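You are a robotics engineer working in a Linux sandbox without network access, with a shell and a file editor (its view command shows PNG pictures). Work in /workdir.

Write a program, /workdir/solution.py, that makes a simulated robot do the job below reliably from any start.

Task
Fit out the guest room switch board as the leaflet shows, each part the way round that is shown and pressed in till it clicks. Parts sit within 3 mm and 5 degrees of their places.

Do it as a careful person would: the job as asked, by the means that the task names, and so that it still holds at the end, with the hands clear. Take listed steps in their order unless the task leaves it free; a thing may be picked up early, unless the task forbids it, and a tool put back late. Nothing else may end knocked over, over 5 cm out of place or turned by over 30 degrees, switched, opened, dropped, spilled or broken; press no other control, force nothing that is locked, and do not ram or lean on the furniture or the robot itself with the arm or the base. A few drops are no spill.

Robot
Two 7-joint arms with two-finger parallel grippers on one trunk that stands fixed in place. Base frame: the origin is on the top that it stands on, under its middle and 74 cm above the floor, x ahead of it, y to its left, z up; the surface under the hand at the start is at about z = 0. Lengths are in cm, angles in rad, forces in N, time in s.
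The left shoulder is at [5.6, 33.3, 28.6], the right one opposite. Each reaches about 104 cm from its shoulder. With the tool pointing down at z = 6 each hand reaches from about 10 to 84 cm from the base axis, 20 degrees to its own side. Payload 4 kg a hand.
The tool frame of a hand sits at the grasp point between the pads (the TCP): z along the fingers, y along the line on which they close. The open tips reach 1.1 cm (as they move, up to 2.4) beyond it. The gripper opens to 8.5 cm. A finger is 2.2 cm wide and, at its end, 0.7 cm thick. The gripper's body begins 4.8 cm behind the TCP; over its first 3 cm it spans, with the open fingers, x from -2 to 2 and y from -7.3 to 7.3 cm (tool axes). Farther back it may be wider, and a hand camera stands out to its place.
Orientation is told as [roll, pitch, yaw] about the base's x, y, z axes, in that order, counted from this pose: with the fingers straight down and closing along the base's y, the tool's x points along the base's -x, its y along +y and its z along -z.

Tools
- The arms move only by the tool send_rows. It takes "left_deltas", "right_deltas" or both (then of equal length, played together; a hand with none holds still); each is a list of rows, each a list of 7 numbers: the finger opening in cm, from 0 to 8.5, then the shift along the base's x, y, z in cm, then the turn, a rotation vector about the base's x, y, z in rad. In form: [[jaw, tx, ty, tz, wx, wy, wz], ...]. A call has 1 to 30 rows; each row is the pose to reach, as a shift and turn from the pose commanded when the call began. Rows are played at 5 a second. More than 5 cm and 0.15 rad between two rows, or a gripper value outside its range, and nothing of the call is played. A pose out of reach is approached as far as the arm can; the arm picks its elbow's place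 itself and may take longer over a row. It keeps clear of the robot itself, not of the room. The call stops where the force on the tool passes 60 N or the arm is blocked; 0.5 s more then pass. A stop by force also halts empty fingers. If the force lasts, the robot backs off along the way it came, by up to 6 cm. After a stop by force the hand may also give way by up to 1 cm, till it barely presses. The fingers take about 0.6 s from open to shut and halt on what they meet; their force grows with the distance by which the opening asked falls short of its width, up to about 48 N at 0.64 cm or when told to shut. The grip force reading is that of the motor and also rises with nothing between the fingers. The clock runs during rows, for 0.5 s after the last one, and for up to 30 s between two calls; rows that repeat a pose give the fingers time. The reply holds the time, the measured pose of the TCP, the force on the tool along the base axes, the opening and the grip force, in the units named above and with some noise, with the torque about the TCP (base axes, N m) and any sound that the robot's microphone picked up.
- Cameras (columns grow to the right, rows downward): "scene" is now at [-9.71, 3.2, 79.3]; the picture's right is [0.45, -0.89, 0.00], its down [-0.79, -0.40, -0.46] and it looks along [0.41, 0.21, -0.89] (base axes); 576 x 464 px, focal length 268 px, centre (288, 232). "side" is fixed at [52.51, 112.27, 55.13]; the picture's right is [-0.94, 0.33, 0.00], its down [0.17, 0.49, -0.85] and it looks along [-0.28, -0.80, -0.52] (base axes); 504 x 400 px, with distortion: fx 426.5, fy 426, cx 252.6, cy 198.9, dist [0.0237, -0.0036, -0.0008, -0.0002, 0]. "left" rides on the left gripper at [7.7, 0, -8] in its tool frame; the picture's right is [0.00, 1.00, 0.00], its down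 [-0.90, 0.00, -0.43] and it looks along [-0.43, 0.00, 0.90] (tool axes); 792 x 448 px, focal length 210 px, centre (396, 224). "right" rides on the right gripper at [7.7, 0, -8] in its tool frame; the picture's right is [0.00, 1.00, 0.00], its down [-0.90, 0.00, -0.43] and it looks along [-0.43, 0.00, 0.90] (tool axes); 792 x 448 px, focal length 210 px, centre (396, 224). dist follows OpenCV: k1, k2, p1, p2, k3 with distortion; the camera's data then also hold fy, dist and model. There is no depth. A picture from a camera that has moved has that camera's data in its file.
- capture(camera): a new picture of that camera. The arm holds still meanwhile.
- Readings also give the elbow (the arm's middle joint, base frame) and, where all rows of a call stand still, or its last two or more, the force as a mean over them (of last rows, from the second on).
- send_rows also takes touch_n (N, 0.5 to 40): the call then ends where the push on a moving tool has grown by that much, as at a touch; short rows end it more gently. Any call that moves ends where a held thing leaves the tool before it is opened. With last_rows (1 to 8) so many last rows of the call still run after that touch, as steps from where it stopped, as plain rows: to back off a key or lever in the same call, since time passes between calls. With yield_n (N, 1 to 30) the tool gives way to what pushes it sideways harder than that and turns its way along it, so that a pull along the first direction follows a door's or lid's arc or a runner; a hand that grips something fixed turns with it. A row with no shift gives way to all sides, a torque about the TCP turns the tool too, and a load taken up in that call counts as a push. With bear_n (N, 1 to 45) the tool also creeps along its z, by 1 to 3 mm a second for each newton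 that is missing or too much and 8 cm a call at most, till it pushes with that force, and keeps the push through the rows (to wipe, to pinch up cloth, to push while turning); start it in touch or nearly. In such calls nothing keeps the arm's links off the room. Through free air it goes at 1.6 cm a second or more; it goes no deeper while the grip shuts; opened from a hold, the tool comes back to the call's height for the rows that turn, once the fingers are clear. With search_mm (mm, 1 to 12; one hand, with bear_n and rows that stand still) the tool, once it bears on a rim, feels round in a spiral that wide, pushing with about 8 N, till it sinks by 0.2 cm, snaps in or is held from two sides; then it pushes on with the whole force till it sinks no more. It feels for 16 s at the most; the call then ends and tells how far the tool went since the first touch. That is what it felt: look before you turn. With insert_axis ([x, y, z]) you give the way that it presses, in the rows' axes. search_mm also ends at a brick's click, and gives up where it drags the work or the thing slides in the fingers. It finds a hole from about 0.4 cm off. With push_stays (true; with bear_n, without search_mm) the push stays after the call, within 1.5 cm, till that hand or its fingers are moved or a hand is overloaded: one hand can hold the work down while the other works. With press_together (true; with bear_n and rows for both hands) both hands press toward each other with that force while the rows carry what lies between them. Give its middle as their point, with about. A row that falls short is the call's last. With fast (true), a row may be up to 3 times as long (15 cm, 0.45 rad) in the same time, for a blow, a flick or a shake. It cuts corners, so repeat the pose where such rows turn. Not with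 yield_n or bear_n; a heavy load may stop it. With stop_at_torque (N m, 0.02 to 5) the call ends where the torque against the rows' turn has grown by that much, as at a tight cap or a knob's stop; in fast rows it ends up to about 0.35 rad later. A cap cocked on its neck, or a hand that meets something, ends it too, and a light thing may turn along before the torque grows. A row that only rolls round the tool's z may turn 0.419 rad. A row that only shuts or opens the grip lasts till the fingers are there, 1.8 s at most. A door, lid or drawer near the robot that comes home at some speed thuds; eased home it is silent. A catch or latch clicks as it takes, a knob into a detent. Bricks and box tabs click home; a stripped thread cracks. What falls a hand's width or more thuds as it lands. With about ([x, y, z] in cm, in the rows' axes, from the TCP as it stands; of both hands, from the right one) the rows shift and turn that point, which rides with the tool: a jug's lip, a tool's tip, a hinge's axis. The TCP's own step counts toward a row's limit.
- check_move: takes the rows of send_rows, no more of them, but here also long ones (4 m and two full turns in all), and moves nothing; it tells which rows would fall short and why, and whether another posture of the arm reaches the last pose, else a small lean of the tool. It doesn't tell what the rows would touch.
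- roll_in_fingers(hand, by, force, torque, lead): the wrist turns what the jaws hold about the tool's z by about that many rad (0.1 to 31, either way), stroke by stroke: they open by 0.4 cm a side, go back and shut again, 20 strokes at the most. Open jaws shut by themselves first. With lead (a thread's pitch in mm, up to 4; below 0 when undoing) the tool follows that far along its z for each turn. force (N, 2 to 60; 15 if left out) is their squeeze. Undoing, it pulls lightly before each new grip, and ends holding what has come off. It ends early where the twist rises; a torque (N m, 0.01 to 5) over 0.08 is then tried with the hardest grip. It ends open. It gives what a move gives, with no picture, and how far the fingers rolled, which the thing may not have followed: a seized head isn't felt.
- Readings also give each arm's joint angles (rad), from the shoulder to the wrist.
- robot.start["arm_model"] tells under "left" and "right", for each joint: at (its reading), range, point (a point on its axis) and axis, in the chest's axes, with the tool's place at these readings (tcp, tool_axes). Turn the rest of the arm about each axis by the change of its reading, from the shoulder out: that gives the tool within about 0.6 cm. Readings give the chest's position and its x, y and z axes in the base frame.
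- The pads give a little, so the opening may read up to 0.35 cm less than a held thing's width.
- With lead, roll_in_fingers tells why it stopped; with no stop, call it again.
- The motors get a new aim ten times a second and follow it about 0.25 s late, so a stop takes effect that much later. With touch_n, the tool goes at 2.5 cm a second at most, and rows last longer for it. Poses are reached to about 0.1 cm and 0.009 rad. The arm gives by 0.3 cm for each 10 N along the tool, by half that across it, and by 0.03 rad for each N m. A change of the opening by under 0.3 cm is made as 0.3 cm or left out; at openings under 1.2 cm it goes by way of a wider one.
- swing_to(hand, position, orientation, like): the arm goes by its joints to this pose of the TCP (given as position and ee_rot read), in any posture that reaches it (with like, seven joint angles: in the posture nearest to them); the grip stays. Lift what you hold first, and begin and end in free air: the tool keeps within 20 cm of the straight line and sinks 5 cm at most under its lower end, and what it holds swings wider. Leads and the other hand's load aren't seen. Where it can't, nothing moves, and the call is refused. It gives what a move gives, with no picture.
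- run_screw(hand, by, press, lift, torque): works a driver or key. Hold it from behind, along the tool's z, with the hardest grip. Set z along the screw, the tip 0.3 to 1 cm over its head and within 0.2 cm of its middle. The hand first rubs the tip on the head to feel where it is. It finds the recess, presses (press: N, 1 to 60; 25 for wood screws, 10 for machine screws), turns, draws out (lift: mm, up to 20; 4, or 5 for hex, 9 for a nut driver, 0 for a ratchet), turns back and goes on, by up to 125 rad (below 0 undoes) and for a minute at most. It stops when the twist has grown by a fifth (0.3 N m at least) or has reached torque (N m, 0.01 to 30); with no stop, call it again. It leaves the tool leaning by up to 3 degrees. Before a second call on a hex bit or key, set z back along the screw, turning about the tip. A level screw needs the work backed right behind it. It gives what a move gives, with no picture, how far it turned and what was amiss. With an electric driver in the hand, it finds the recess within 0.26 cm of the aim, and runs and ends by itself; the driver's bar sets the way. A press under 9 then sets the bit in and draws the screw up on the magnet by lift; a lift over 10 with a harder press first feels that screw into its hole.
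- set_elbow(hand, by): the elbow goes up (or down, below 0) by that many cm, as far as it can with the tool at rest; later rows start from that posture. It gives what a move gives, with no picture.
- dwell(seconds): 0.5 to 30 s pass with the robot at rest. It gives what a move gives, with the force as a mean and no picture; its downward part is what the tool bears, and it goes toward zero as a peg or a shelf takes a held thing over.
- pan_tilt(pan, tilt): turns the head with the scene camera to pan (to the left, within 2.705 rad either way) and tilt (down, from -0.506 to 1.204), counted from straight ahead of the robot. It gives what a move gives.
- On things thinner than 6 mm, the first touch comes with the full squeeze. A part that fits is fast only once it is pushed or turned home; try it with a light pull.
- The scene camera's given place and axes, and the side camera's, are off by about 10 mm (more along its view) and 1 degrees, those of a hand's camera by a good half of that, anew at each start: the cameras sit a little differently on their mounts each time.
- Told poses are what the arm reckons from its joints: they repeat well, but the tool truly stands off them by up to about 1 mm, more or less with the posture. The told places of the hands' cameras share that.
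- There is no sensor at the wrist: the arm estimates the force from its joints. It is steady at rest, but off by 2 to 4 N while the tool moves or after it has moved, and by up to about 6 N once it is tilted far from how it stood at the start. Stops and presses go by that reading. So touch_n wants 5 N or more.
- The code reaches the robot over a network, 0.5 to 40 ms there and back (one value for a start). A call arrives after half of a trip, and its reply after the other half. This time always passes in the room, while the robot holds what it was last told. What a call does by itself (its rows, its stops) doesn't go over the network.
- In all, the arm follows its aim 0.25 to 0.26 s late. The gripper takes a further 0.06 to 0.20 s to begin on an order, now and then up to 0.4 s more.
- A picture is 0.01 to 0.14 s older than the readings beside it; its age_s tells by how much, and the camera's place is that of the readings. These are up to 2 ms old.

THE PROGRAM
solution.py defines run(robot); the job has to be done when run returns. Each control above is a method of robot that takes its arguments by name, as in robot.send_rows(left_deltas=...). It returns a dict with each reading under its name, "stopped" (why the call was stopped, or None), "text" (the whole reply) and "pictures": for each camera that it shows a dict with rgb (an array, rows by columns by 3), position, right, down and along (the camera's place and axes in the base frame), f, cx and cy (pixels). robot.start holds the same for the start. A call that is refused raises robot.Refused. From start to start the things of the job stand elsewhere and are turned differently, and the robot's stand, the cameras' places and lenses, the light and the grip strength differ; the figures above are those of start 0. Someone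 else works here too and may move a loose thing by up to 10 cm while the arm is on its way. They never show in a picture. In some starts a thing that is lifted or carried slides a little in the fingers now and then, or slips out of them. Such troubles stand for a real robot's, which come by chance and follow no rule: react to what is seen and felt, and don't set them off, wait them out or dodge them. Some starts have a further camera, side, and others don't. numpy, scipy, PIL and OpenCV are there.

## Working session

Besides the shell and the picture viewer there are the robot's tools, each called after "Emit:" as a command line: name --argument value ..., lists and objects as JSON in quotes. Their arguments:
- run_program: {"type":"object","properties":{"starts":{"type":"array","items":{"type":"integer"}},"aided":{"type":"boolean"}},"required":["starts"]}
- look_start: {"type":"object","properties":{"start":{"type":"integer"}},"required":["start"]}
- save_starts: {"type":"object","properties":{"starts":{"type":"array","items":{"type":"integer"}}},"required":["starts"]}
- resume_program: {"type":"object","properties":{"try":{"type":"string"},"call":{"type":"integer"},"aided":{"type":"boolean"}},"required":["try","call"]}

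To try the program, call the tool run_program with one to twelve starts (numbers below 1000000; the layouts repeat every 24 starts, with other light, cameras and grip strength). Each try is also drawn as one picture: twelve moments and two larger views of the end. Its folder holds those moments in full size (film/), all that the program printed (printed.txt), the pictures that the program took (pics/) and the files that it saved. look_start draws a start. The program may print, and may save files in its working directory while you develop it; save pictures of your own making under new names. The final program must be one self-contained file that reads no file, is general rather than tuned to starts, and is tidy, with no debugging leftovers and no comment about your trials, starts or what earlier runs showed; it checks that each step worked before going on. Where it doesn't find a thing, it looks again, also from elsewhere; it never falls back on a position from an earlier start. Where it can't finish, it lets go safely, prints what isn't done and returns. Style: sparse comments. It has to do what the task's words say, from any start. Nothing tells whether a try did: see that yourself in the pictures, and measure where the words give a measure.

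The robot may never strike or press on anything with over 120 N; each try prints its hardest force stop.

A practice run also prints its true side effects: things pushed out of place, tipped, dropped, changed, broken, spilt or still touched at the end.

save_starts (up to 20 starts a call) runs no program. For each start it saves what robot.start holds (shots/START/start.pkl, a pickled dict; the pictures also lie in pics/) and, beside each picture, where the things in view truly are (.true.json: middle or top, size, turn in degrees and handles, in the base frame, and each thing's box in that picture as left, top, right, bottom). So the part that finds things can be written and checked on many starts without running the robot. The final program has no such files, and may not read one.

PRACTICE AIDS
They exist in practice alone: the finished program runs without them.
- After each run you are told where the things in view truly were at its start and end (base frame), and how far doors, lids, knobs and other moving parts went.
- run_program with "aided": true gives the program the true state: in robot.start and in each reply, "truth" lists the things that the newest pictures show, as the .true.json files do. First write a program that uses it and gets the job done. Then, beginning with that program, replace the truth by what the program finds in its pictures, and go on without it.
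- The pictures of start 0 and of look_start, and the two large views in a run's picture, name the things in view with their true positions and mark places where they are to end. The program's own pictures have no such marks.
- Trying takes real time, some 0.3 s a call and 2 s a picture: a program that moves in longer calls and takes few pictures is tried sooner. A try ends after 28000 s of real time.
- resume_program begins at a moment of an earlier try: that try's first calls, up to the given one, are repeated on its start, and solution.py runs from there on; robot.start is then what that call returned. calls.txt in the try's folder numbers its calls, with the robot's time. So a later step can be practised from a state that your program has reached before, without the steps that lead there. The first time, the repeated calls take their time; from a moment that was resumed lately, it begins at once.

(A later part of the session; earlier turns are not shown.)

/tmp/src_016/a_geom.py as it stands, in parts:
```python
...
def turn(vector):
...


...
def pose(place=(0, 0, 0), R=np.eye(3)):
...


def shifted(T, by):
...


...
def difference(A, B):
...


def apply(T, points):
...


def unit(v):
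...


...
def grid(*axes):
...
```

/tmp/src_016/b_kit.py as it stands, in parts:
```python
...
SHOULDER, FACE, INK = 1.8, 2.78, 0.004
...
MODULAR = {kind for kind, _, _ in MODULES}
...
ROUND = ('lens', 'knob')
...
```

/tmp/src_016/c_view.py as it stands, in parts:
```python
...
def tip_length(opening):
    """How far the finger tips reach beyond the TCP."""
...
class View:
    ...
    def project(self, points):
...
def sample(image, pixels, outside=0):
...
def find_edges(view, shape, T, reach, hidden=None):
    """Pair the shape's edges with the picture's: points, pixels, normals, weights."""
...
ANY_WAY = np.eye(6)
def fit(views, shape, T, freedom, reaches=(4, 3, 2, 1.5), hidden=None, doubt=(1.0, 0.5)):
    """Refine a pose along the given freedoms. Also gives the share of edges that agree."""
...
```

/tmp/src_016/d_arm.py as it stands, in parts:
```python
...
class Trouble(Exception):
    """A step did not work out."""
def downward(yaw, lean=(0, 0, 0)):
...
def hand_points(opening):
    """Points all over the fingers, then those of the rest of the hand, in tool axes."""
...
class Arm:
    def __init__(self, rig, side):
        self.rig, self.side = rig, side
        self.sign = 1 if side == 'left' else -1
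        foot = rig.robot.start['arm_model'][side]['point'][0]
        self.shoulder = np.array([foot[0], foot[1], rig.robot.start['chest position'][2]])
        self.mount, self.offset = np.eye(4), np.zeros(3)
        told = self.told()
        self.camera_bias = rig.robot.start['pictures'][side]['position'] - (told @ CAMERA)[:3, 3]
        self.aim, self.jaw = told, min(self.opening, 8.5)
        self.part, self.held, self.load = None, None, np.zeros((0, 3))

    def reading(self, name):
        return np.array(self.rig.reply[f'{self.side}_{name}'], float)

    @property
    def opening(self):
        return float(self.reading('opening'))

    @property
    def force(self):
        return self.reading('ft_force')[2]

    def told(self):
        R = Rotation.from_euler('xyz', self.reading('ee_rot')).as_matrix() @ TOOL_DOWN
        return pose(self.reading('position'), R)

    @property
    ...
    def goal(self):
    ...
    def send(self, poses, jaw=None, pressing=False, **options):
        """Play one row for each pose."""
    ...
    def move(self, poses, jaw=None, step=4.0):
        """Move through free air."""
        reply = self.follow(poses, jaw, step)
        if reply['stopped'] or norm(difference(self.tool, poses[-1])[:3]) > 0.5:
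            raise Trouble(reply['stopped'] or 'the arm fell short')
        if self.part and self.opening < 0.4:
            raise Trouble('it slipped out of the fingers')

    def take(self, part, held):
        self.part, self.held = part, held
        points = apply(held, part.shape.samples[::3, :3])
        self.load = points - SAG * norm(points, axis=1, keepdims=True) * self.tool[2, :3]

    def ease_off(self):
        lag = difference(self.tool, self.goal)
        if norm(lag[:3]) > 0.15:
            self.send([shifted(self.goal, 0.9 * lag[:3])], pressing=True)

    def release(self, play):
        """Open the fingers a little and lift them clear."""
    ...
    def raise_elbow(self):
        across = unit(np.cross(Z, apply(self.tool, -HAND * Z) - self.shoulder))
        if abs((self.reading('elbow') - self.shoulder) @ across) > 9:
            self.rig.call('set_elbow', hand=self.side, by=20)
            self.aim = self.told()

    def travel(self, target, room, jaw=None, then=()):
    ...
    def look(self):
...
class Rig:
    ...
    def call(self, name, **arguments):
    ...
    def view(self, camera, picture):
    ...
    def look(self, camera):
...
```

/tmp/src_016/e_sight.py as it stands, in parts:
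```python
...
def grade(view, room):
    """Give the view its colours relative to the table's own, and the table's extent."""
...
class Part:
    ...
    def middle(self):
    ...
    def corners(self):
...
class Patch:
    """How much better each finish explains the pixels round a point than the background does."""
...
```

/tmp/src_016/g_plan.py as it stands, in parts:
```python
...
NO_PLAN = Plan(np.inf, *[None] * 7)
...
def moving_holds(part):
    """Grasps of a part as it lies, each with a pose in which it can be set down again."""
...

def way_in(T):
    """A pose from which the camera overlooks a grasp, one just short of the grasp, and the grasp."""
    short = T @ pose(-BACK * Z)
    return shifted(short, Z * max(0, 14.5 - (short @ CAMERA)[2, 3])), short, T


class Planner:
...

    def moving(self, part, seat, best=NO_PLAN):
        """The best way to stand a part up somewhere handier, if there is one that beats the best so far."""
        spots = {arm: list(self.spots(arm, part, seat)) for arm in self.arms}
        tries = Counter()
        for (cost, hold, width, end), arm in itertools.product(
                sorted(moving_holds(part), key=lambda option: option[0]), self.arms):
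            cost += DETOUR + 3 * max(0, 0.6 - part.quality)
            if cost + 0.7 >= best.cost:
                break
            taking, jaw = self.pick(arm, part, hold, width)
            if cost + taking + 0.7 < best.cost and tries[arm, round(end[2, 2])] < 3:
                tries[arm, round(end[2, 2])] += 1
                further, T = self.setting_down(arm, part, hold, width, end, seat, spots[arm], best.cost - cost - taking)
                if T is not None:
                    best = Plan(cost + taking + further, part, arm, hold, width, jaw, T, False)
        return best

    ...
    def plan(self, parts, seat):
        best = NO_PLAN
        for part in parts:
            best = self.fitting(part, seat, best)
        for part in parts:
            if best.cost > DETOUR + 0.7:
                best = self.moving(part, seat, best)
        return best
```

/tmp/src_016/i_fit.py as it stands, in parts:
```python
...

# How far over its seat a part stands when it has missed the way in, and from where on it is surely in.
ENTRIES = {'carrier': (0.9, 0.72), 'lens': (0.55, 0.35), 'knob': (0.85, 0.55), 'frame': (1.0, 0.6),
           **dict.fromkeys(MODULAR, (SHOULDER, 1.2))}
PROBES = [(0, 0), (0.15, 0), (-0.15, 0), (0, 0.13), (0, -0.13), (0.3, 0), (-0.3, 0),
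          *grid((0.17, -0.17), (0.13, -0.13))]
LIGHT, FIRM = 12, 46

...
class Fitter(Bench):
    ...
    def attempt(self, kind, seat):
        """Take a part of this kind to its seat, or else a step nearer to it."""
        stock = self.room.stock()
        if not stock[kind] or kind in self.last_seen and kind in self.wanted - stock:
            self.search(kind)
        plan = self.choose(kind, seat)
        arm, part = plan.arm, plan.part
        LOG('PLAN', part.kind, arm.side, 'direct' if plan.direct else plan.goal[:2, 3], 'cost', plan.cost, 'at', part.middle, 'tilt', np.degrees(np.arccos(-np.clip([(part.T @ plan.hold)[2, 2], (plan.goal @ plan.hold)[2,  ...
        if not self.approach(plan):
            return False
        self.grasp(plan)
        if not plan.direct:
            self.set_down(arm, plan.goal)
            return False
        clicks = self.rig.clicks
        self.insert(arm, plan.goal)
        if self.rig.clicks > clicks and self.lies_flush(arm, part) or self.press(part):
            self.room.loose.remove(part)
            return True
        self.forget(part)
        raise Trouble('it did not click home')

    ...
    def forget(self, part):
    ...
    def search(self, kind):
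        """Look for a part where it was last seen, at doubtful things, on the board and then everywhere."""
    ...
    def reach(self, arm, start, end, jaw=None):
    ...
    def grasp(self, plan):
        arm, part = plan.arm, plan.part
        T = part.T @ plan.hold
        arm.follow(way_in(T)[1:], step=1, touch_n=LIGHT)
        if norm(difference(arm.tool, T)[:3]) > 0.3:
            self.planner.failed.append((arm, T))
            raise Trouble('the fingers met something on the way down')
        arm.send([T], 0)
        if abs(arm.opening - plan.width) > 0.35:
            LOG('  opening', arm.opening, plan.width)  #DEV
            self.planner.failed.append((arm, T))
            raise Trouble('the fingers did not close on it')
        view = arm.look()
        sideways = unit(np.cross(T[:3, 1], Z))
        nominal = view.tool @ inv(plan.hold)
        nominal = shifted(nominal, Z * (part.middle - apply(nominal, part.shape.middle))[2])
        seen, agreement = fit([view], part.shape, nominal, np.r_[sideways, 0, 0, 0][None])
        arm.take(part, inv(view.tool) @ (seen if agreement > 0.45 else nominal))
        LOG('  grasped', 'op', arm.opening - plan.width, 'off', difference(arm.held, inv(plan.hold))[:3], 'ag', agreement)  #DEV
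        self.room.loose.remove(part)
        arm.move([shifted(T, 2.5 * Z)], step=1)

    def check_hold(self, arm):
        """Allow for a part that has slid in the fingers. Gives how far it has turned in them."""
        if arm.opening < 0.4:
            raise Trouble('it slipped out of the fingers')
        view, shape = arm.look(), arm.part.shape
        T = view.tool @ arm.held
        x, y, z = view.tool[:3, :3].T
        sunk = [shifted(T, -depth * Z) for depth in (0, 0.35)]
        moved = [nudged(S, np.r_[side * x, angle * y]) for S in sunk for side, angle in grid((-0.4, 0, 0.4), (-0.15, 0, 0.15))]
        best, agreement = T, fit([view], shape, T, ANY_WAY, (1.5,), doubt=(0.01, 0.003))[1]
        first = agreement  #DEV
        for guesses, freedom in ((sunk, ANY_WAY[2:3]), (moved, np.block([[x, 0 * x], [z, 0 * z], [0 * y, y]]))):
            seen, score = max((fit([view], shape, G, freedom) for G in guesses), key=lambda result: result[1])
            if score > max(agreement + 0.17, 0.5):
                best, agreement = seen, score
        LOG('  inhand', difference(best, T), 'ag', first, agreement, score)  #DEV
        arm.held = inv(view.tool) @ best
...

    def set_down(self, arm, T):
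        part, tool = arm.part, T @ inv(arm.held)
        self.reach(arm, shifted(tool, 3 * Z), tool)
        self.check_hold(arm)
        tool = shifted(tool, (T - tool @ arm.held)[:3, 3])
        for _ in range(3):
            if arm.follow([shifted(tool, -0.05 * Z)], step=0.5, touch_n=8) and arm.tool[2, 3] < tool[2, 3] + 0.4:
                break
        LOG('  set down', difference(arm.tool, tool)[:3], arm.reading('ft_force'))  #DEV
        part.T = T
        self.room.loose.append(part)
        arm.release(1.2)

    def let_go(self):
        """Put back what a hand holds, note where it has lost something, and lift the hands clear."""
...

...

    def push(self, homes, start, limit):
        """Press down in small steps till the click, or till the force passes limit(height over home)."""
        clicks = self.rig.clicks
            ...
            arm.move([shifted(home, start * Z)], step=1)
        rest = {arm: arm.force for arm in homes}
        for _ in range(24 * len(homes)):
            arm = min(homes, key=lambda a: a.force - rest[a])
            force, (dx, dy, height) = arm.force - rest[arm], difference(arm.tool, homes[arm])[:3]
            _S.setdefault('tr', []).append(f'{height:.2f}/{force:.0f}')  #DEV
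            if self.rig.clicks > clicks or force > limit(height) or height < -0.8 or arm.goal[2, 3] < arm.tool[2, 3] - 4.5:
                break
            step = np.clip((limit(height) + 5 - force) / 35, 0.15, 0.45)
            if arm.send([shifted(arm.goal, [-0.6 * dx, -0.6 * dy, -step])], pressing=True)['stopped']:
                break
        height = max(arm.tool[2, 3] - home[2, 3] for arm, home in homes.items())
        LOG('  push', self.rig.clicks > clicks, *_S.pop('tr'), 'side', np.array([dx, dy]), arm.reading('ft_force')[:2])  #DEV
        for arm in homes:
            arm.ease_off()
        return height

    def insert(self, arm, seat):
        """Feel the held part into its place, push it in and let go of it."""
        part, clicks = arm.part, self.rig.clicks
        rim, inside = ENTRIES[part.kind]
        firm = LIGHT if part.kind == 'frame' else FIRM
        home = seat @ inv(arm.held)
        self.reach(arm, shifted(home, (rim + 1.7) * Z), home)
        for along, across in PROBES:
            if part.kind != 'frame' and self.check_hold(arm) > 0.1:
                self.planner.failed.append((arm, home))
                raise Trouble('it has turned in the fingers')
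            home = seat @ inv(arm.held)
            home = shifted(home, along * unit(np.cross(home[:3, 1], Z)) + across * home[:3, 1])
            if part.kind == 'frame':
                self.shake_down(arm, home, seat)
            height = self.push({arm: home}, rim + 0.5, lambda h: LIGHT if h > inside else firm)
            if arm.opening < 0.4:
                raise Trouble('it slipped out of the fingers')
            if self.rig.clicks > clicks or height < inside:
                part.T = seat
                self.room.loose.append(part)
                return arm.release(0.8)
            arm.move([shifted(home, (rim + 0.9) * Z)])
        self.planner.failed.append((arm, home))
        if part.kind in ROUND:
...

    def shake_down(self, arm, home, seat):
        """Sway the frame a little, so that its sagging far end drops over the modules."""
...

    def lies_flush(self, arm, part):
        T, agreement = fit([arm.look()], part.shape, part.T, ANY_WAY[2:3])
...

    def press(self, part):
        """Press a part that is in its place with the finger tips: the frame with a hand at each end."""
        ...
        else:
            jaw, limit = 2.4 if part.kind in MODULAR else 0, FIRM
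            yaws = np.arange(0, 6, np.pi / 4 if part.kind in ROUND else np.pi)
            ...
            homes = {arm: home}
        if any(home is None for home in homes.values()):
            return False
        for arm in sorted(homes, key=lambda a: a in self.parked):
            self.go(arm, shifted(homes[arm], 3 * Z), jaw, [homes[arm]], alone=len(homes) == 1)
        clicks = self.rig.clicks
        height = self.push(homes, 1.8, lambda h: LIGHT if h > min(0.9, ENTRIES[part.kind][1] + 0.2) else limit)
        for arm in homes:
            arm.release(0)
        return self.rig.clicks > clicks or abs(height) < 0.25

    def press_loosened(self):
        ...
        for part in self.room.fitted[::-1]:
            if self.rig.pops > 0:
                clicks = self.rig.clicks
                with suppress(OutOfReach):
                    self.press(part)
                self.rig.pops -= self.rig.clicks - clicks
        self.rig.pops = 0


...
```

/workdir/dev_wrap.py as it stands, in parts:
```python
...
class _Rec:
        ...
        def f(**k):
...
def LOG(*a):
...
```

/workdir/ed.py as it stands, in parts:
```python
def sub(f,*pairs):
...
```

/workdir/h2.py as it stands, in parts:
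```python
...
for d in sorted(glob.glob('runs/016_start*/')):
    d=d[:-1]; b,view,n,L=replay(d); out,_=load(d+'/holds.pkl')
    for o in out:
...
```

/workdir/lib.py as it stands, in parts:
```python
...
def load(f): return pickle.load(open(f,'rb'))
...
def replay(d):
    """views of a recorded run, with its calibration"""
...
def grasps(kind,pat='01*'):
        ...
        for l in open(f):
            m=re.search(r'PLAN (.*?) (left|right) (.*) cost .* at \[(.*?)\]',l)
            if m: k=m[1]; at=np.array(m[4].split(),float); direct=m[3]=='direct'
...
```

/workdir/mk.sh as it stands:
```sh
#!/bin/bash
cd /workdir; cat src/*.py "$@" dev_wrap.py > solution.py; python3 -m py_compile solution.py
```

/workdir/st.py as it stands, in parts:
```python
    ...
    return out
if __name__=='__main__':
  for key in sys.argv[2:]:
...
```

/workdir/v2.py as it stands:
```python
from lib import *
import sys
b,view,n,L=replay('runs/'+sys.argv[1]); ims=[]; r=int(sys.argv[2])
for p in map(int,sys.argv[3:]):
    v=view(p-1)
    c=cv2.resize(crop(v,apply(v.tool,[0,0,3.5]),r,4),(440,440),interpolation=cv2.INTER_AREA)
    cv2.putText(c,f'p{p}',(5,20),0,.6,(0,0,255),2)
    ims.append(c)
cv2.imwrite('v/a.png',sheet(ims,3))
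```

```bash
cd /workdir && cat > e1.py <<'E'
from ed import sub
sub('d_arm.py',"""            self.rig.call('set_elbow', hand=self.side, by=20)
            self.aim = self.told()
""","""            self.rig.call('set_elbow', hand=self.side, by=20)
            self.send([self.goal] * 2)
""",
"""        self.part, self.held, self.load = None, None, np.zeros((0, 3))
""","""        self.part = self.held = self.as_taken = None
        self.load = np.zeros((0, 3))
""",
"""    def take(self, part, held):
        self.part, self.held = part, held
""","""    def take(self, part, view, held):
        self.part, self.held, self.as_taken = part, held, (view, held)
""",
"""        if self.part and self.opening < 0.4:
            raise Trouble('it slipped out of the fingers')
""","""        self.check_grip()

    def check_grip(self):
        if self.part and self.opening < 0.4:
            raise Trouble('it slipped out of the fingers')
""",
"""    def ease_off(self):""","""    def check_slide(self):
        \"\"\"Allow for a part that has slid down in the fingers. Gives how far, and how well it is recognised.\"\"\"
        view, (before, held) = self.look(), self.as_taken
        depth, match = measure_slide(before, view, self.part.shape, held)
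        self.held = shifted(held, -depth * view.tool[2, :3])
        LOG('  slide', depth, match)  #DEV
        return depth, match

    def ease_off(self):""")
open('src/c_view.py','a').write('''

def measure_slide(before, now, shape, held):
    """How far the edges of a held part have sunk between two pictures, and how well they match."""
    points, found, normal, weight = find_edges(before, shape, before.tool @ held, 2.5)
    depths = np.arange(-0.3, 1.0, 0.025)
    placed = apply(now.tool @ held, points)[:, None]
    pixels = found[:, None] + now.project(placed - depths[:, None] * Z) - now.project(placed)
    weight = weight * (unit(pixels[:, -1] - pixels[:, 0]) * normal).sum(1) ** 2
    if weight.sum() < 2:
        return 0.0, 0.0
    across = normal[:, None] / 2
    strength = norm(sample(now.rgb, pixels + across) - sample(now.rgb, pixels - across), axis=2)
    match = weight @ (strength / (strength.max(1, keepdims=True) + 3)) / weight.sum()
    best = np.argmax(match - 0.1 * (np.abs(depths) > 0.06))
    return depths[best] * (abs(depths[best]) > 0.06), match[best]
''')
s=open('src/i_fit.py').read()
a=s.index("    def check_hold(self, arm):"); b=s.index("    def let_go(self):")
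s=s[:a]+'''    def set_down(self, arm, T):
        part, tool = arm.part, T @ inv(arm.as_taken[1])
        self.reach(arm, shifted(tool, 3 * Z), tool)
        self.push({arm: tool}, 1.2, lambda height: 5, 0.0)
        LOG('  set down', difference(arm.tool, tool)[:3])  #DEV
        part.T = T
        self.room.loose.append(part)
        arm.release(1.2)

'''+s[b:]
open('src/i_fit.py','w').write(s)
sub('i_fit.py',
"arm.take(part, inv(view.tool) @","arm.take(part, view, inv(view.tool) @",
"""    def push(self, homes, start, limit):
        \"\"\"Press down in small steps till the click, or till the force passes limit(height over home).\"\"\"""",
"""    def push(self, homes, start, limit, end=-0.8):
        \"\"\"Go down in small steps till the click, or till the force passes limit(height over home).\"\"\"""",
"""            if self.rig.clicks > clicks or force > limit(height) or height < -0.8 or arm.goal[2, 3] < arm.tool[2, 3] - 4.5:
                break
            step = np.clip((limit(height) + 5 - force) / 35, 0.15, 0.45)
""","""            strained = force > limit(height) or arm.goal[2, 3] < arm.tool[2, 3] - 4.5
            if self.rig.clicks > clicks or strained or height < end + 0.03:
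                break
            step = min(np.clip((limit(height) + 5 - force) / 35, 0.15, 0.45), height - end + 0.05)
""",
"LOG('  push', self.rig.clicks > clicks,","LOG('  push', self.rig.clicks > clicks if end else 'down',")
E
python3 e1.py && grep -h 'push True' runs/016_start*/dev.txt | sed 's/  */ /g;s/side.*//' | awk 'NR%9==0' | cut -c1-150;  grep -h -A12 'PLAN \(lens\|knob\)' runs/016_start{26,27,39}/dev.txt | grep 'push\|PLAN' | sed 's/  */ /g;s/side.*//' | cut -c1-130 | head -24
```

```text
[326 p65 417s] push True 2.27/0 1.83/-3 1.40/-2 1.19/6 0.66/4 0.51/13 0.28/14 0.00/23 
[700 p128 918s] push True 1.37/0 0.89/-1 0.48/-0 0.15/0 0.14/7 0.13/13 0.13/20 0.11/26 -0.13/30 
[275 p56 362s] push True 2.33/0 1.80/0 1.39/-1 1.16/4 0.72/3 0.48/10 0.17/12 0.02/24 
[907 p158 1232s] push True 1.80/0 1.36/0 0.88/1 0.45/0 0.12/3 0.08/12 -0.03/24 
[238 p51 310s] push True 2.26/0 1.84/1 1.40/2 1.19/8 0.71/5 0.51/14 0.32/18 0.01/22 
[586 p114 770s] push True 2.25/0 1.87/2 1.45/3 1.18/6 0.72/6 0.48/12 -0.00/11 
[319 p65 415s] push True 2.24/0 1.84/-2 1.35/-2 1.12/4 0.77/4 0.51/11 0.37/21 0.17/26 -0.11/31 
[678 p117 850s] push True 1.79/0 1.80/-0 1.31/-1 0.84/-1 0.43/-1 1.35/0 0.95/-1 0.44/0 0.17/2 0.18/5 0.05/7 
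[295 p62 346s] push True 2.28/0 1.86/1 1.46/1 1.03/3 0.62/4 0.39/9 0.06/14 -0.10/20 
[1187 p193 1376s] push True 1.80/0 1.87/0 1.29/-0 0.85/-2 0.37/-1 1.36/-0 0.93/-0 0.48/-0 0.19/3 0.33/8 0.18/10 0.16/16 0.22/18 
[364 p70 489s] push True 2.25/0 1.82/0 1.42/0 1.25/4 1.07/6 0.58/7 0.48/13 0.47/20 0.16/20 -0.01/26 
[152 p32 216s] push True 2.31/0 1.86/0 1.40/0 1.20/7 0.71/5 0.52/15 0.38/21 -0.02/22 
[474 p97 657s] push True 2.24/0 1.86/1 1.41/1 1.15/8 0.64/5 0.49/15 0.02/16 
[609 p110 791s] PLAN lens left direct cost 0.503 at [42.68 7.71 0.56] tilt [0. 0.] jaw 2.886
[629 p114 822s] PLAN lens left direct cost 0.506 at [42.81 7.49 0.56] tilt [0. 0.] jaw 2.886
[634 p115 835s] PLAN lens left direct cost 0.505 at [42.67 7.01 0.56] tilt [0. 0.] jaw 2.886
[660 p121 872s] PLAN lens left direct cost 0.51 at [42.54 6.68 0.56] tilt [0. 0.] jaw 2.886
[675 p124 892s] push True 1.04/0 0.65/1 0.22/0 0.05/9 
[679 p125 895s] PLAN knob right direct cost 0.465 at [15.2 4.21 0.6 ] tilt [0. 0.] jaw 3.971
[700 p128 918s] push True 1.37/0 0.89/-1 0.48/-0 0.15/0 0.14/7 0.13/13 0.13/20 0.11/26 -0.13/30 
[705 p129 923s] PLAN frame left direct cost 0.591 at [ 20.87 -13.46 0.43] tilt [0. 0.] jaw 3.425
[724 p131 953s] push False 1.52/0 1.10/-1 0.56/-1 0.15/-2 0.01/6 -0.05/13 
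[746 p131 984s] push True 1.82/0 1.78/-1 1.35/-1 0.92/-0 0.48/-1 1.36/0 0.90/-0 0.12/1 0.44/2 0.12/8 0.12/9 -0.00/16 
[857 p154 1177s] PLAN lens right direct cost 0.942 at [ 8.15 22.34 0.56] tilt [14. 14.] jaw 2.886
[875 p157 1200s] push False 1.03/0 0.61/2 0.50/6 0.49/9 0.49/12 0.48/14 
[894 p158 1214s] push False 1.09/0 0.65/-1 0.67/5 0.67/9 0.60/10 0.38/11 0.27/9 0.24/17 0.23/21 0.23/27 0.22/31 0.14/36 -0.25/34 -
[907 p158 1232s] push True 1.80/0 1.36/0 0.88/1 0.45/0 0.12/3 0.08/12 -0.03/24 
[909 p158 1234s] PLAN knob right direct cost 0.498 at [15.89 19.16 0.6 ] tilt [7. 7.] jaw 3.971
[934 p161 1261s] push True 1.34/0 0.87/-1 0.42/-2 0.16/2 0.15/7 0.15/14 0.14/19 0.13/25 0.11/30 -0.15/34 -0.15/39 -0.15/44 -0.17/4
[951 p162 1277s] push True 1.76/0 1.30/2 0.85/-0 0.43/-2 0.37/4 0.35/8 0.35/13 0.33/20 0.32/24 0.22/30 
[954 p162 1280s] PLAN frame left direct cost 0.818 at [34.36 -6.04 0.43] tilt [0. 0.] jaw 3.425
[560 p102 730s] PLAN lens left direct cost 0.553 at [40.77 14.93 0.56] tilt [0. 0.] jaw 2.886
[574 p105 746s] push True 1.02/0 0.57/0 0.21/2 0.04/11 
[578 p106 749s] PLAN knob left direct cost 1.726 at [12.17 43.88 0.6 ] tilt [28. 28.] jaw 3.971
[592 p109 764s] push False 1.49/0 1.13/2 0.89/8 0.88/16 
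[603 p111 773s] PLAN knob left direct cost 1.73 at [12.18 43.87 0.6 ] tilt [28. 28.] jaw 3.971
[606 p112 775s] PLAN knob left direct cost 2.649 at [12.5 42.22 0.6 ] tilt [42. 42.] jaw 3.971
```

```bash
cd /workdir; grep -c measure_slide src/*.py | grep -v ':0'; sed -n '/^\[909 /,/^\[954 /p' runs/016_start27/dev.txt | sed 's/  */ /g' | cut -c1-210; sed -n '/^\[578 /,/^\[603 /p' runs/016_start39/dev.txt | sed 's/  */ /g' | cut -c1-170; python3 v2.py 016_start27 85 156 158 160 161 162 166; cp v/a.png v/b.png;  python3 v2.py 016_start39 70 108 109 110
```

```text
src/c_view.py:1
src/d_arm.py:1
[909 p158 1234s] PLAN knob right direct cost 0.498 at [15.89 19.16 0.6 ] tilt [7. 7.] jaw 3.971
[914 p159 1243s] hover [-0.02 0.02 0. 0. 0. 0.06] q 0.933 
[917 p160 1247s] grasped op -0.011 off [ 0.06 0. -0.05] ag 1.0
[921 p161 1251s] inhand [0. 0. 0. 0. 0. 0.] ag 0.833 0.833 0.833
[934 p161 1261s] < send_rows heard: snap
[934 p161 1261s] push True 1.34/0 0.87/-1 0.42/-2 0.16/2 0.15/7 0.15/14 0.14/19 0.13/25 0.11/30 -0.15/34 -0.15/39 -0.15/44 -0.17/46 side [-0.01 0.1 ] [ -6.1 -17.9]
[935 p161 1262s] < send_rows heard: pop
[939 p162 1265s] seated 0.255 0.773
[951 p162 1277s] < send_rows heard: snap
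[951 p162 1277s] push True 1.76/0 1.30/2 0.85/-0 0.43/-2 0.37/4 0.35/8 0.35/13 0.33/20 0.32/24 0.22/30 side [-0. 0.04] [-2.7 -8.4]
[954 p162 1280s] PLAN frame left direct cost 0.818 at [34.36 -6.04 0.43] tilt [0. 0.] jaw 3.425
[578 p106 749s] seated -0.161 0.804
[578 p106 749s] PLAN knob left direct cost 1.726 at [12.17 43.88 0.6 ] tilt [28. 28.] jaw 3.971
[581 p107 752s] hover [ 0.01 -0.01 0. 0. 0. -0.01] q 0.957 
[584 p108 758s] grasped op -0.001 off [ 0.05 -0. -0.02] ag 1.0
[588 p109 761s] inhand [ 0. -0.17 -0.05 -0.03 -0. 0. ] ag 0.75 0.95 0.95
[592 p109 764s] push False 1.49/0 1.13/2 0.89/8 0.88/16 side [-0.03 -0.13] [ 1.7 -3.9]
[595 p110 765s] inhand [ 0. 1.73 1.05 0.22 0. -0. ] ag 0.05 0.688 0.688
[595 p110 765s] TROUBLE knob it has turned in the fingers
[598 p111 767s] inhand [-0.18 0.63 0.15 0.14 0.04 0. ] ag 0.25 0.778 0.778
[599 p111 769s] < send_rows stopped in row 7 (left hand): the force on the tool changed by as much as was asked; the commanded pose now lies on the row's line, as far alo
[600 p111 770s] < send_rows stopped in row 2 (left hand): the force on the tool changed by as much as was asked; the commanded pose now lies on the row's line, as far alo
[601 p111 771s] < send_rows stopped in row 2 (left hand): the force on the tool changed by as much as was asked; the commanded pose now lies on the row's line, as far alo
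[601 p111 771s] set down [-0.01 0.28 0.95] [ 2.2 -0.5 0.5]
[603 p111 773s] PLAN knob left direct cost 1.73 at [12.18 43.87 0.6 ] tilt [28. 28.] jaw 3.971
```

View /workdir/v/b.png

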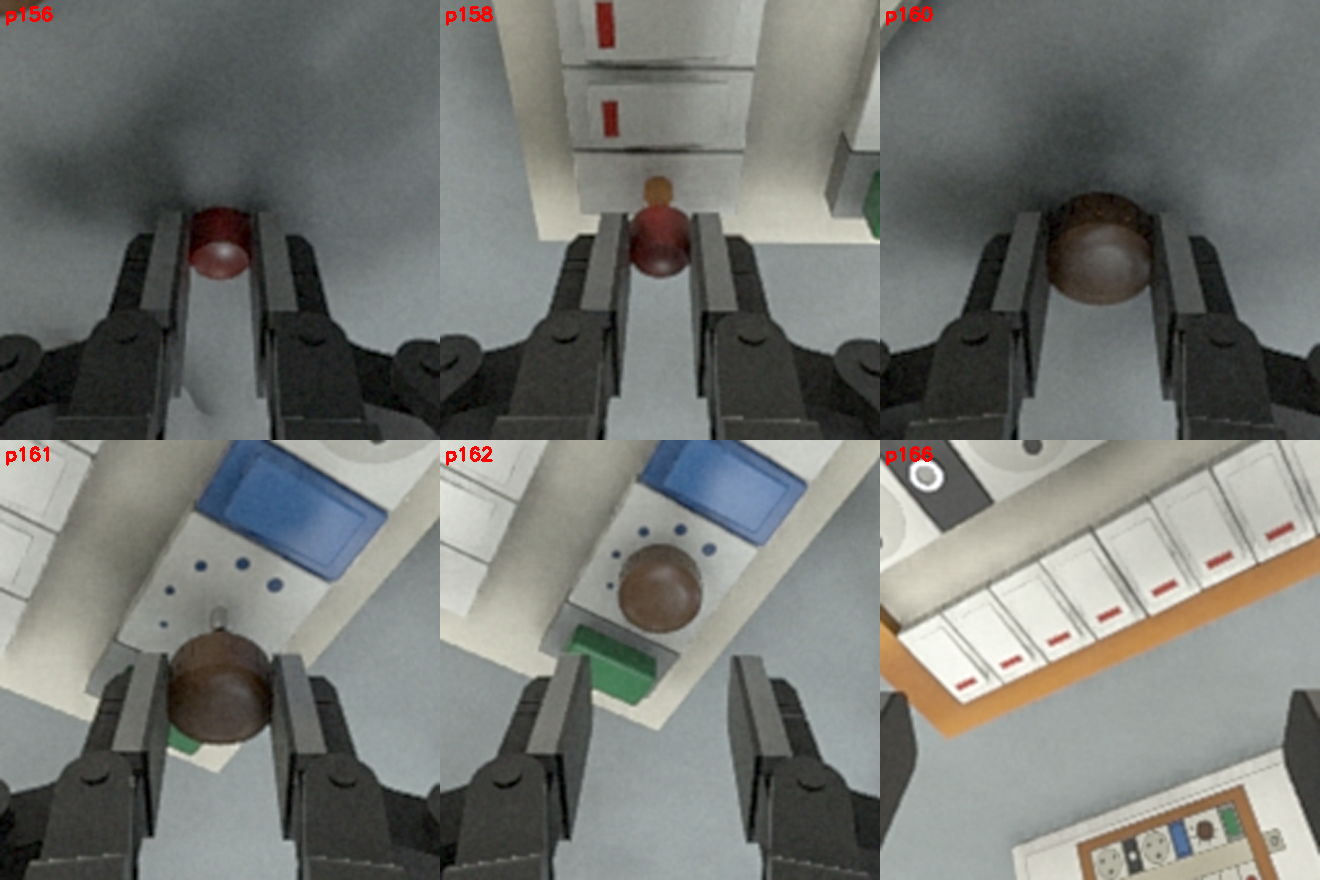

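View /workdir/v/a.png

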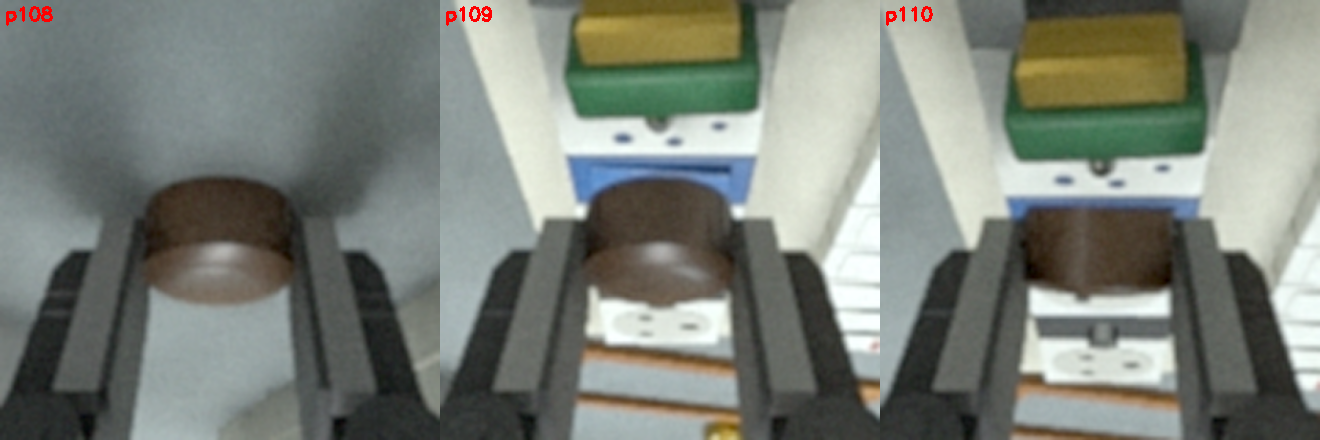

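```bash
cd /workdir && cat > e2.py <<'E'
from ed import sub
sub('i_fit.py',
"""# How far over its seat a part stands when it has missed the way in, and from where on it is surely in.
ENTRIES = {'carrier': (0.9, 0.72), 'lens': (0.55, 0.35), 'knob': (0.85, 0.55), 'frame': (1.0, 0.6),
           **dict.fromkeys(MODULAR, (SHOULDER, 1.2))}
""","""# Heights over the seat: where a part meets the rim, may be pushed firmly, and stays by itself.
ENTRIES = {'carrier': (0.9, 0.7, 0.3), 'lens': (0.55, 0.35, 0.3), 'knob': (0.85, 0.55, 0.5),
           'frame': (1.0, 0.6, 0.6), **dict.fromkeys(MODULAR, (SHOULDER, 1.3, 1.2))}
""",
"LIGHT, FIRM = 12, 46","LIGHT, FIRM, HARD = 12, 38, 47",
"""        if self.rig.clicks > clicks and self.lies_flush(arm, part) or self.press(part):
            self.room.loose.remove(part)
            return True
        self.forget(part)
""","""        height = self.inspect(arm, part)
        if height < np.inf and (self.rig.clicks == clicks or height > 0.35):
            height = self.press(part)
        if self.rig.clicks > clicks and height <= 0.35:
            self.room.loose.remove(part)
            return True
        self.forget(part)
""",
"""        if abs(arm.opening - plan.width) > 0.35:
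""","""        if not (plan.width - 0.35 if plan.direct else 0.7) < arm.opening < plan.width + 0.35:
""",
"""        rest = {arm: arm.force for arm in homes}
""","""        rest = {arm: arm.reading('ft_force') for arm in homes}
""",
"""            arm = min(homes, key=lambda a: a.force - rest[a])
            force, (dx, dy, height) = arm.force - rest[arm], difference(arm.tool, homes[arm])[:3]
""","""            loads = {arm: arm.reading('ft_force') - rest[arm] for arm in homes}
            arm = min(homes, key=lambda a: loads[a][2])
            astray = difference(arm.tool, homes[arm])[:3]
            force, height = loads[arm][2], astray[2]
""",
"""            if arm.send([shifted(arm.goal, [-0.6 * dx, -0.6 * dy, -step])], pressing=True)['stopped']:
""","""            aside = 0.015 * (loads[arm] - loads[arm].clip(-3, 3)) - 0.6 * astray
            if arm.send([shifted(arm.goal, [*aside[:2], -step])], pressing=True)['stopped']:
""",
"'side', np.array([dx, dy]), arm.reading('ft_force')[:2])","'side', astray[:2], loads[arm][:2])",
"jaw, limit = 2.4 if part.kind in MODULAR else 0, FIRM","jaw, limit = 2.4 if part.kind in MODULAR else 0, HARD",
"""        if any(home is None for home in homes.values()):
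            return False
""","""        if any(home is None for home in homes.values()):
            return np.inf
""",
"""        clicks = self.rig.clicks
        height = self.push(homes, 1.8,""","""        height = self.push(homes, 1.8,""",
"        return self.rig.clicks > clicks or abs(height) < 0.25\n","        return height\n",
"""            if self.rig.pops > 0:
                clicks = self.rig.clicks
                with suppress(OutOfReach):
                    self.press(part)
                self.rig.pops -= self.rig.clicks - clicks
        self.rig.pops = 0
""","""            if self.rig.clicks - self.rig.pops < len(self.room.fitted):
                with suppress(OutOfReach):
                    self.press(part)
        self.rig.pops = self.rig.clicks - len(self.room.fitted)
""")
s=open('src/i_fit.py').read()
a=s.index("    def insert(self, arm, seat):"); b=s.index("        self.planner.failed.append((arm, home))\n        if part.kind in ROUND:")
s=s[:a]+'''    def insert(self, arm, seat):
        """Feel the held part into its place, push it in and let go of it."""
        part, clicks, slides = arm.part, self.rig.clicks, []
        rim, entered, inside = ENTRIES[part.kind]
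        firm = LIGHT if part.kind == 'frame' else FIRM
        home = seat @ inv(arm.held)
        self.reach(arm, shifted(home, (rim + 1.7) * Z), home)
        for along, across in PROBES:
            if part.kind != 'frame':
                slides.append(arm.check_slide())
                if not -0.15 < slides[-1][0] < 0.75 or slides[-1][1] < slides[0][1] - 0.2:
                    raise Trouble('it has shifted too far in the fingers')
            home = seat @ inv(arm.held)
            home = shifted(home, along * unit(np.cross(home[:3, 1], Z)) + across * home[:3, 1])
            if part.kind == 'frame':
                self.shake_down(arm, home, seat)
            height = self.push({arm: home}, rim + 0.5, lambda h: LIGHT if h > entered else firm, -0.15)
            arm.check_grip()
            if self.rig.clicks > clicks or height < inside:
                part.T = seat
                self.room.loose.append(part)
                return arm.release(0.8)
            arm.move([shifted(home, (rim + 0.9) * Z)])
'''+s[b:]
a=s.index("    def lies_flush(self, arm, part):"); b=s.index("    def press(self, part):")
s=s[:a]+'''    def inspect(self, arm, part):
        """How far a part is seen to stand over its seat; infinite for a small one that has fallen off."""
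        if part.kind == 'frame':
            return 0.0
        view = grade(arm.look(), self.room)
        T, agreement = fit([view], part.shape, part.T, ANY_WAY[2:3])
        gain, seen, _ = Patch(view, part.middle, [], True).gain(part.kind, T, cell=0.12)
        LOG('  seated', T[2, 3] - part.T[2, 3], agreement, gain[0] / max(seen, .1))  #DEV
        if part.kind not in MODULAR and agreement < 0.4 and gain[0] < 1.2 * seen:
            return np.inf
        return (T[2, 3] - part.T[2, 3]) * (agreement > 0.5)

'''+s[b:]
open('src/i_fit.py','w').write(s)
sub('d_arm.py',"""    @property
    def force(self):
        return self.reading('ft_force')[2]

""","")
sub('g_plan.py',"""def way_in(T):""",'''def rough_holds(part):
    """Grasps from any side, to get a part out of a corner; it may swing round in the fingers."""
    floor = part.corners[:, 2].min()
    end = shifted(part.T, -np.r_[part.middle[:2], floor])
    for yaw, pitch in grid(np.arange(24) * np.pi / 12, np.radians(np.arange(-56, 57, 14))):
        R = downward(yaw) @ turn(Y * pitch)
        width = 2 * np.abs((part.corners - part.middle) @ R[:, 1]).max()
        T = pose(part.middle - R[:, 2] * (tip_length(width) - 0.55), R)
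        T = shifted(T, Z * max(0, floor + 0.25 - apply(T, hand_points(1.2)[0])[:, 2].min()))
        yield 2 * pitch ** 2 + 0.1 * width, inv(part.T) @ T, width, end


def way_in(T):''',
"    def moving(self, part, seat, best=NO_PLAN):","    def moving(self, part, seat, best=NO_PLAN, holds=moving_holds):",
"sorted(moving_holds(part), key=lambda option: option[0]), self.arms):","sorted(holds(part), key=lambda option: option[0]), self.arms):",
"""                best = self.moving(part, seat, best)
        return best
""","""                best = self.moving(part, seat, best)
        for part in parts:
            if best is NO_PLAN and part.kind != 'frame':
                best = self.moving(part, seat, best, rough_holds)
        return best
""")
E
python3 e2.py && cat > q2.py <<'E'
from lib import *
import time,re
def room_at(d,j):
    b,view,n,L=replay(d); out,rooms=load(d+'/holds.pkl')
    i,kind,seat,s=rooms[j]; loose,fitted,b.room.bare,b.room.clutter=pickle.loads(s)
    for k,T,q in loose: p=Part(k,T); p.quality=q; b.room.loose.append(p)
    b.room.fitted=[Part(*f) for f in fitted]
    return b,view,kind,seat
if __name__=='__main__':
  b,view,kind,seat=room_at('runs/016_start34',-1)
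  t=time.time(); p=Planner(b.room,b.arms).plan([q for q in b.room.loose if q.kind==kind],seat)
  print(round(time.time()-t,1),p.cost,p.arm and (p.arm.side,p.width,p.goal[:3,3],(p.part.T@p.hold)[:3,2]))
  for s,extra in (('26',[]),('27',[]),('4',[('carrier',117),('carrier',183)]),('39',[('carrier',109)])):
    d='runs/016_start'+s; b,view,_,_=room_at(d,-1); F=Fitter(b.rig.robot); al=b.room.fitted; cases=[]
    for l in open(d+'/dev.txt'):
        m=re.search(r'PLAN (.*?) (left|right)',l); k=m[1] if m else k if 'k' in dir() else None
        if 'seated' in l and k not in MODULAR: cases.append((k,int(re.search(r' p(\d+)',l)[1])))
    for k,p in cases+extra:
        b.room.fitted=al[:[f.kind for f in al].index(k)]; F.room=b.room
        print(s,k,p,end=' '); F.inspect(types.SimpleNamespace(look=lambda:view(p-1)),Part(k,b.room.board@dict(F.steps)[k]))
E
python3 q2.py
```

```text
3.9 8.855871552485299 ('left', np.float64(3.4199763178546054), array([23.072, 55.467,  0.725]), array([-0.   , -0.669, -0.743]))
26 carrier 110   seated 0.05610968445001552 0.8205128205128205 [2.438]
26 lens 125   seated -0.12332477098925665 0.8043478260869565 [2.75]
26 knob 129   seated 0.18440683638746158 0.9333333333333333 [1.674]
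27 carrier 154   seated 0.0015266548885510822 0.8 [1.845]
27 knob 162   seated 0.2546022239969874 0.7727272727272727 [1.535]
4 lens 114   seated -0.07442929012361255 0.6304347826086957 [2.068]
4 knob 183   seated -0.11261549793649639 0.7727272727272727 [0.721]
4 carrier 117   seated 0.593545244287804 0.16071428571428573 [-2.863]
4 carrier 183   seated -0.1017035241516897 0.14285714285714285 [0.32]
39 lens 106   seated -0.16113142134078906 0.8043478260869565 [2.809]
39 carrier 109   seated -0.02352028627263758 0.2125 [-1.598]
```

```bash
cd /workdir && ./mk.sh && python3 -m pyflakes solution.py 2>/dev/null | head; grep -n 'check_hold\|lies_flush\|\.force\b' src/*.py; rm -rf /tmp/src_017; cp -r src /tmp/src_017; sed -i "s/m=re.search(r'inhand .*/m=re.search(r' slide (\\\\S+)',l)/" rep.py; grep -n 'm=re' rep.py
```

```text
8:        m=re.search(r' slide (\S+)',l)
```

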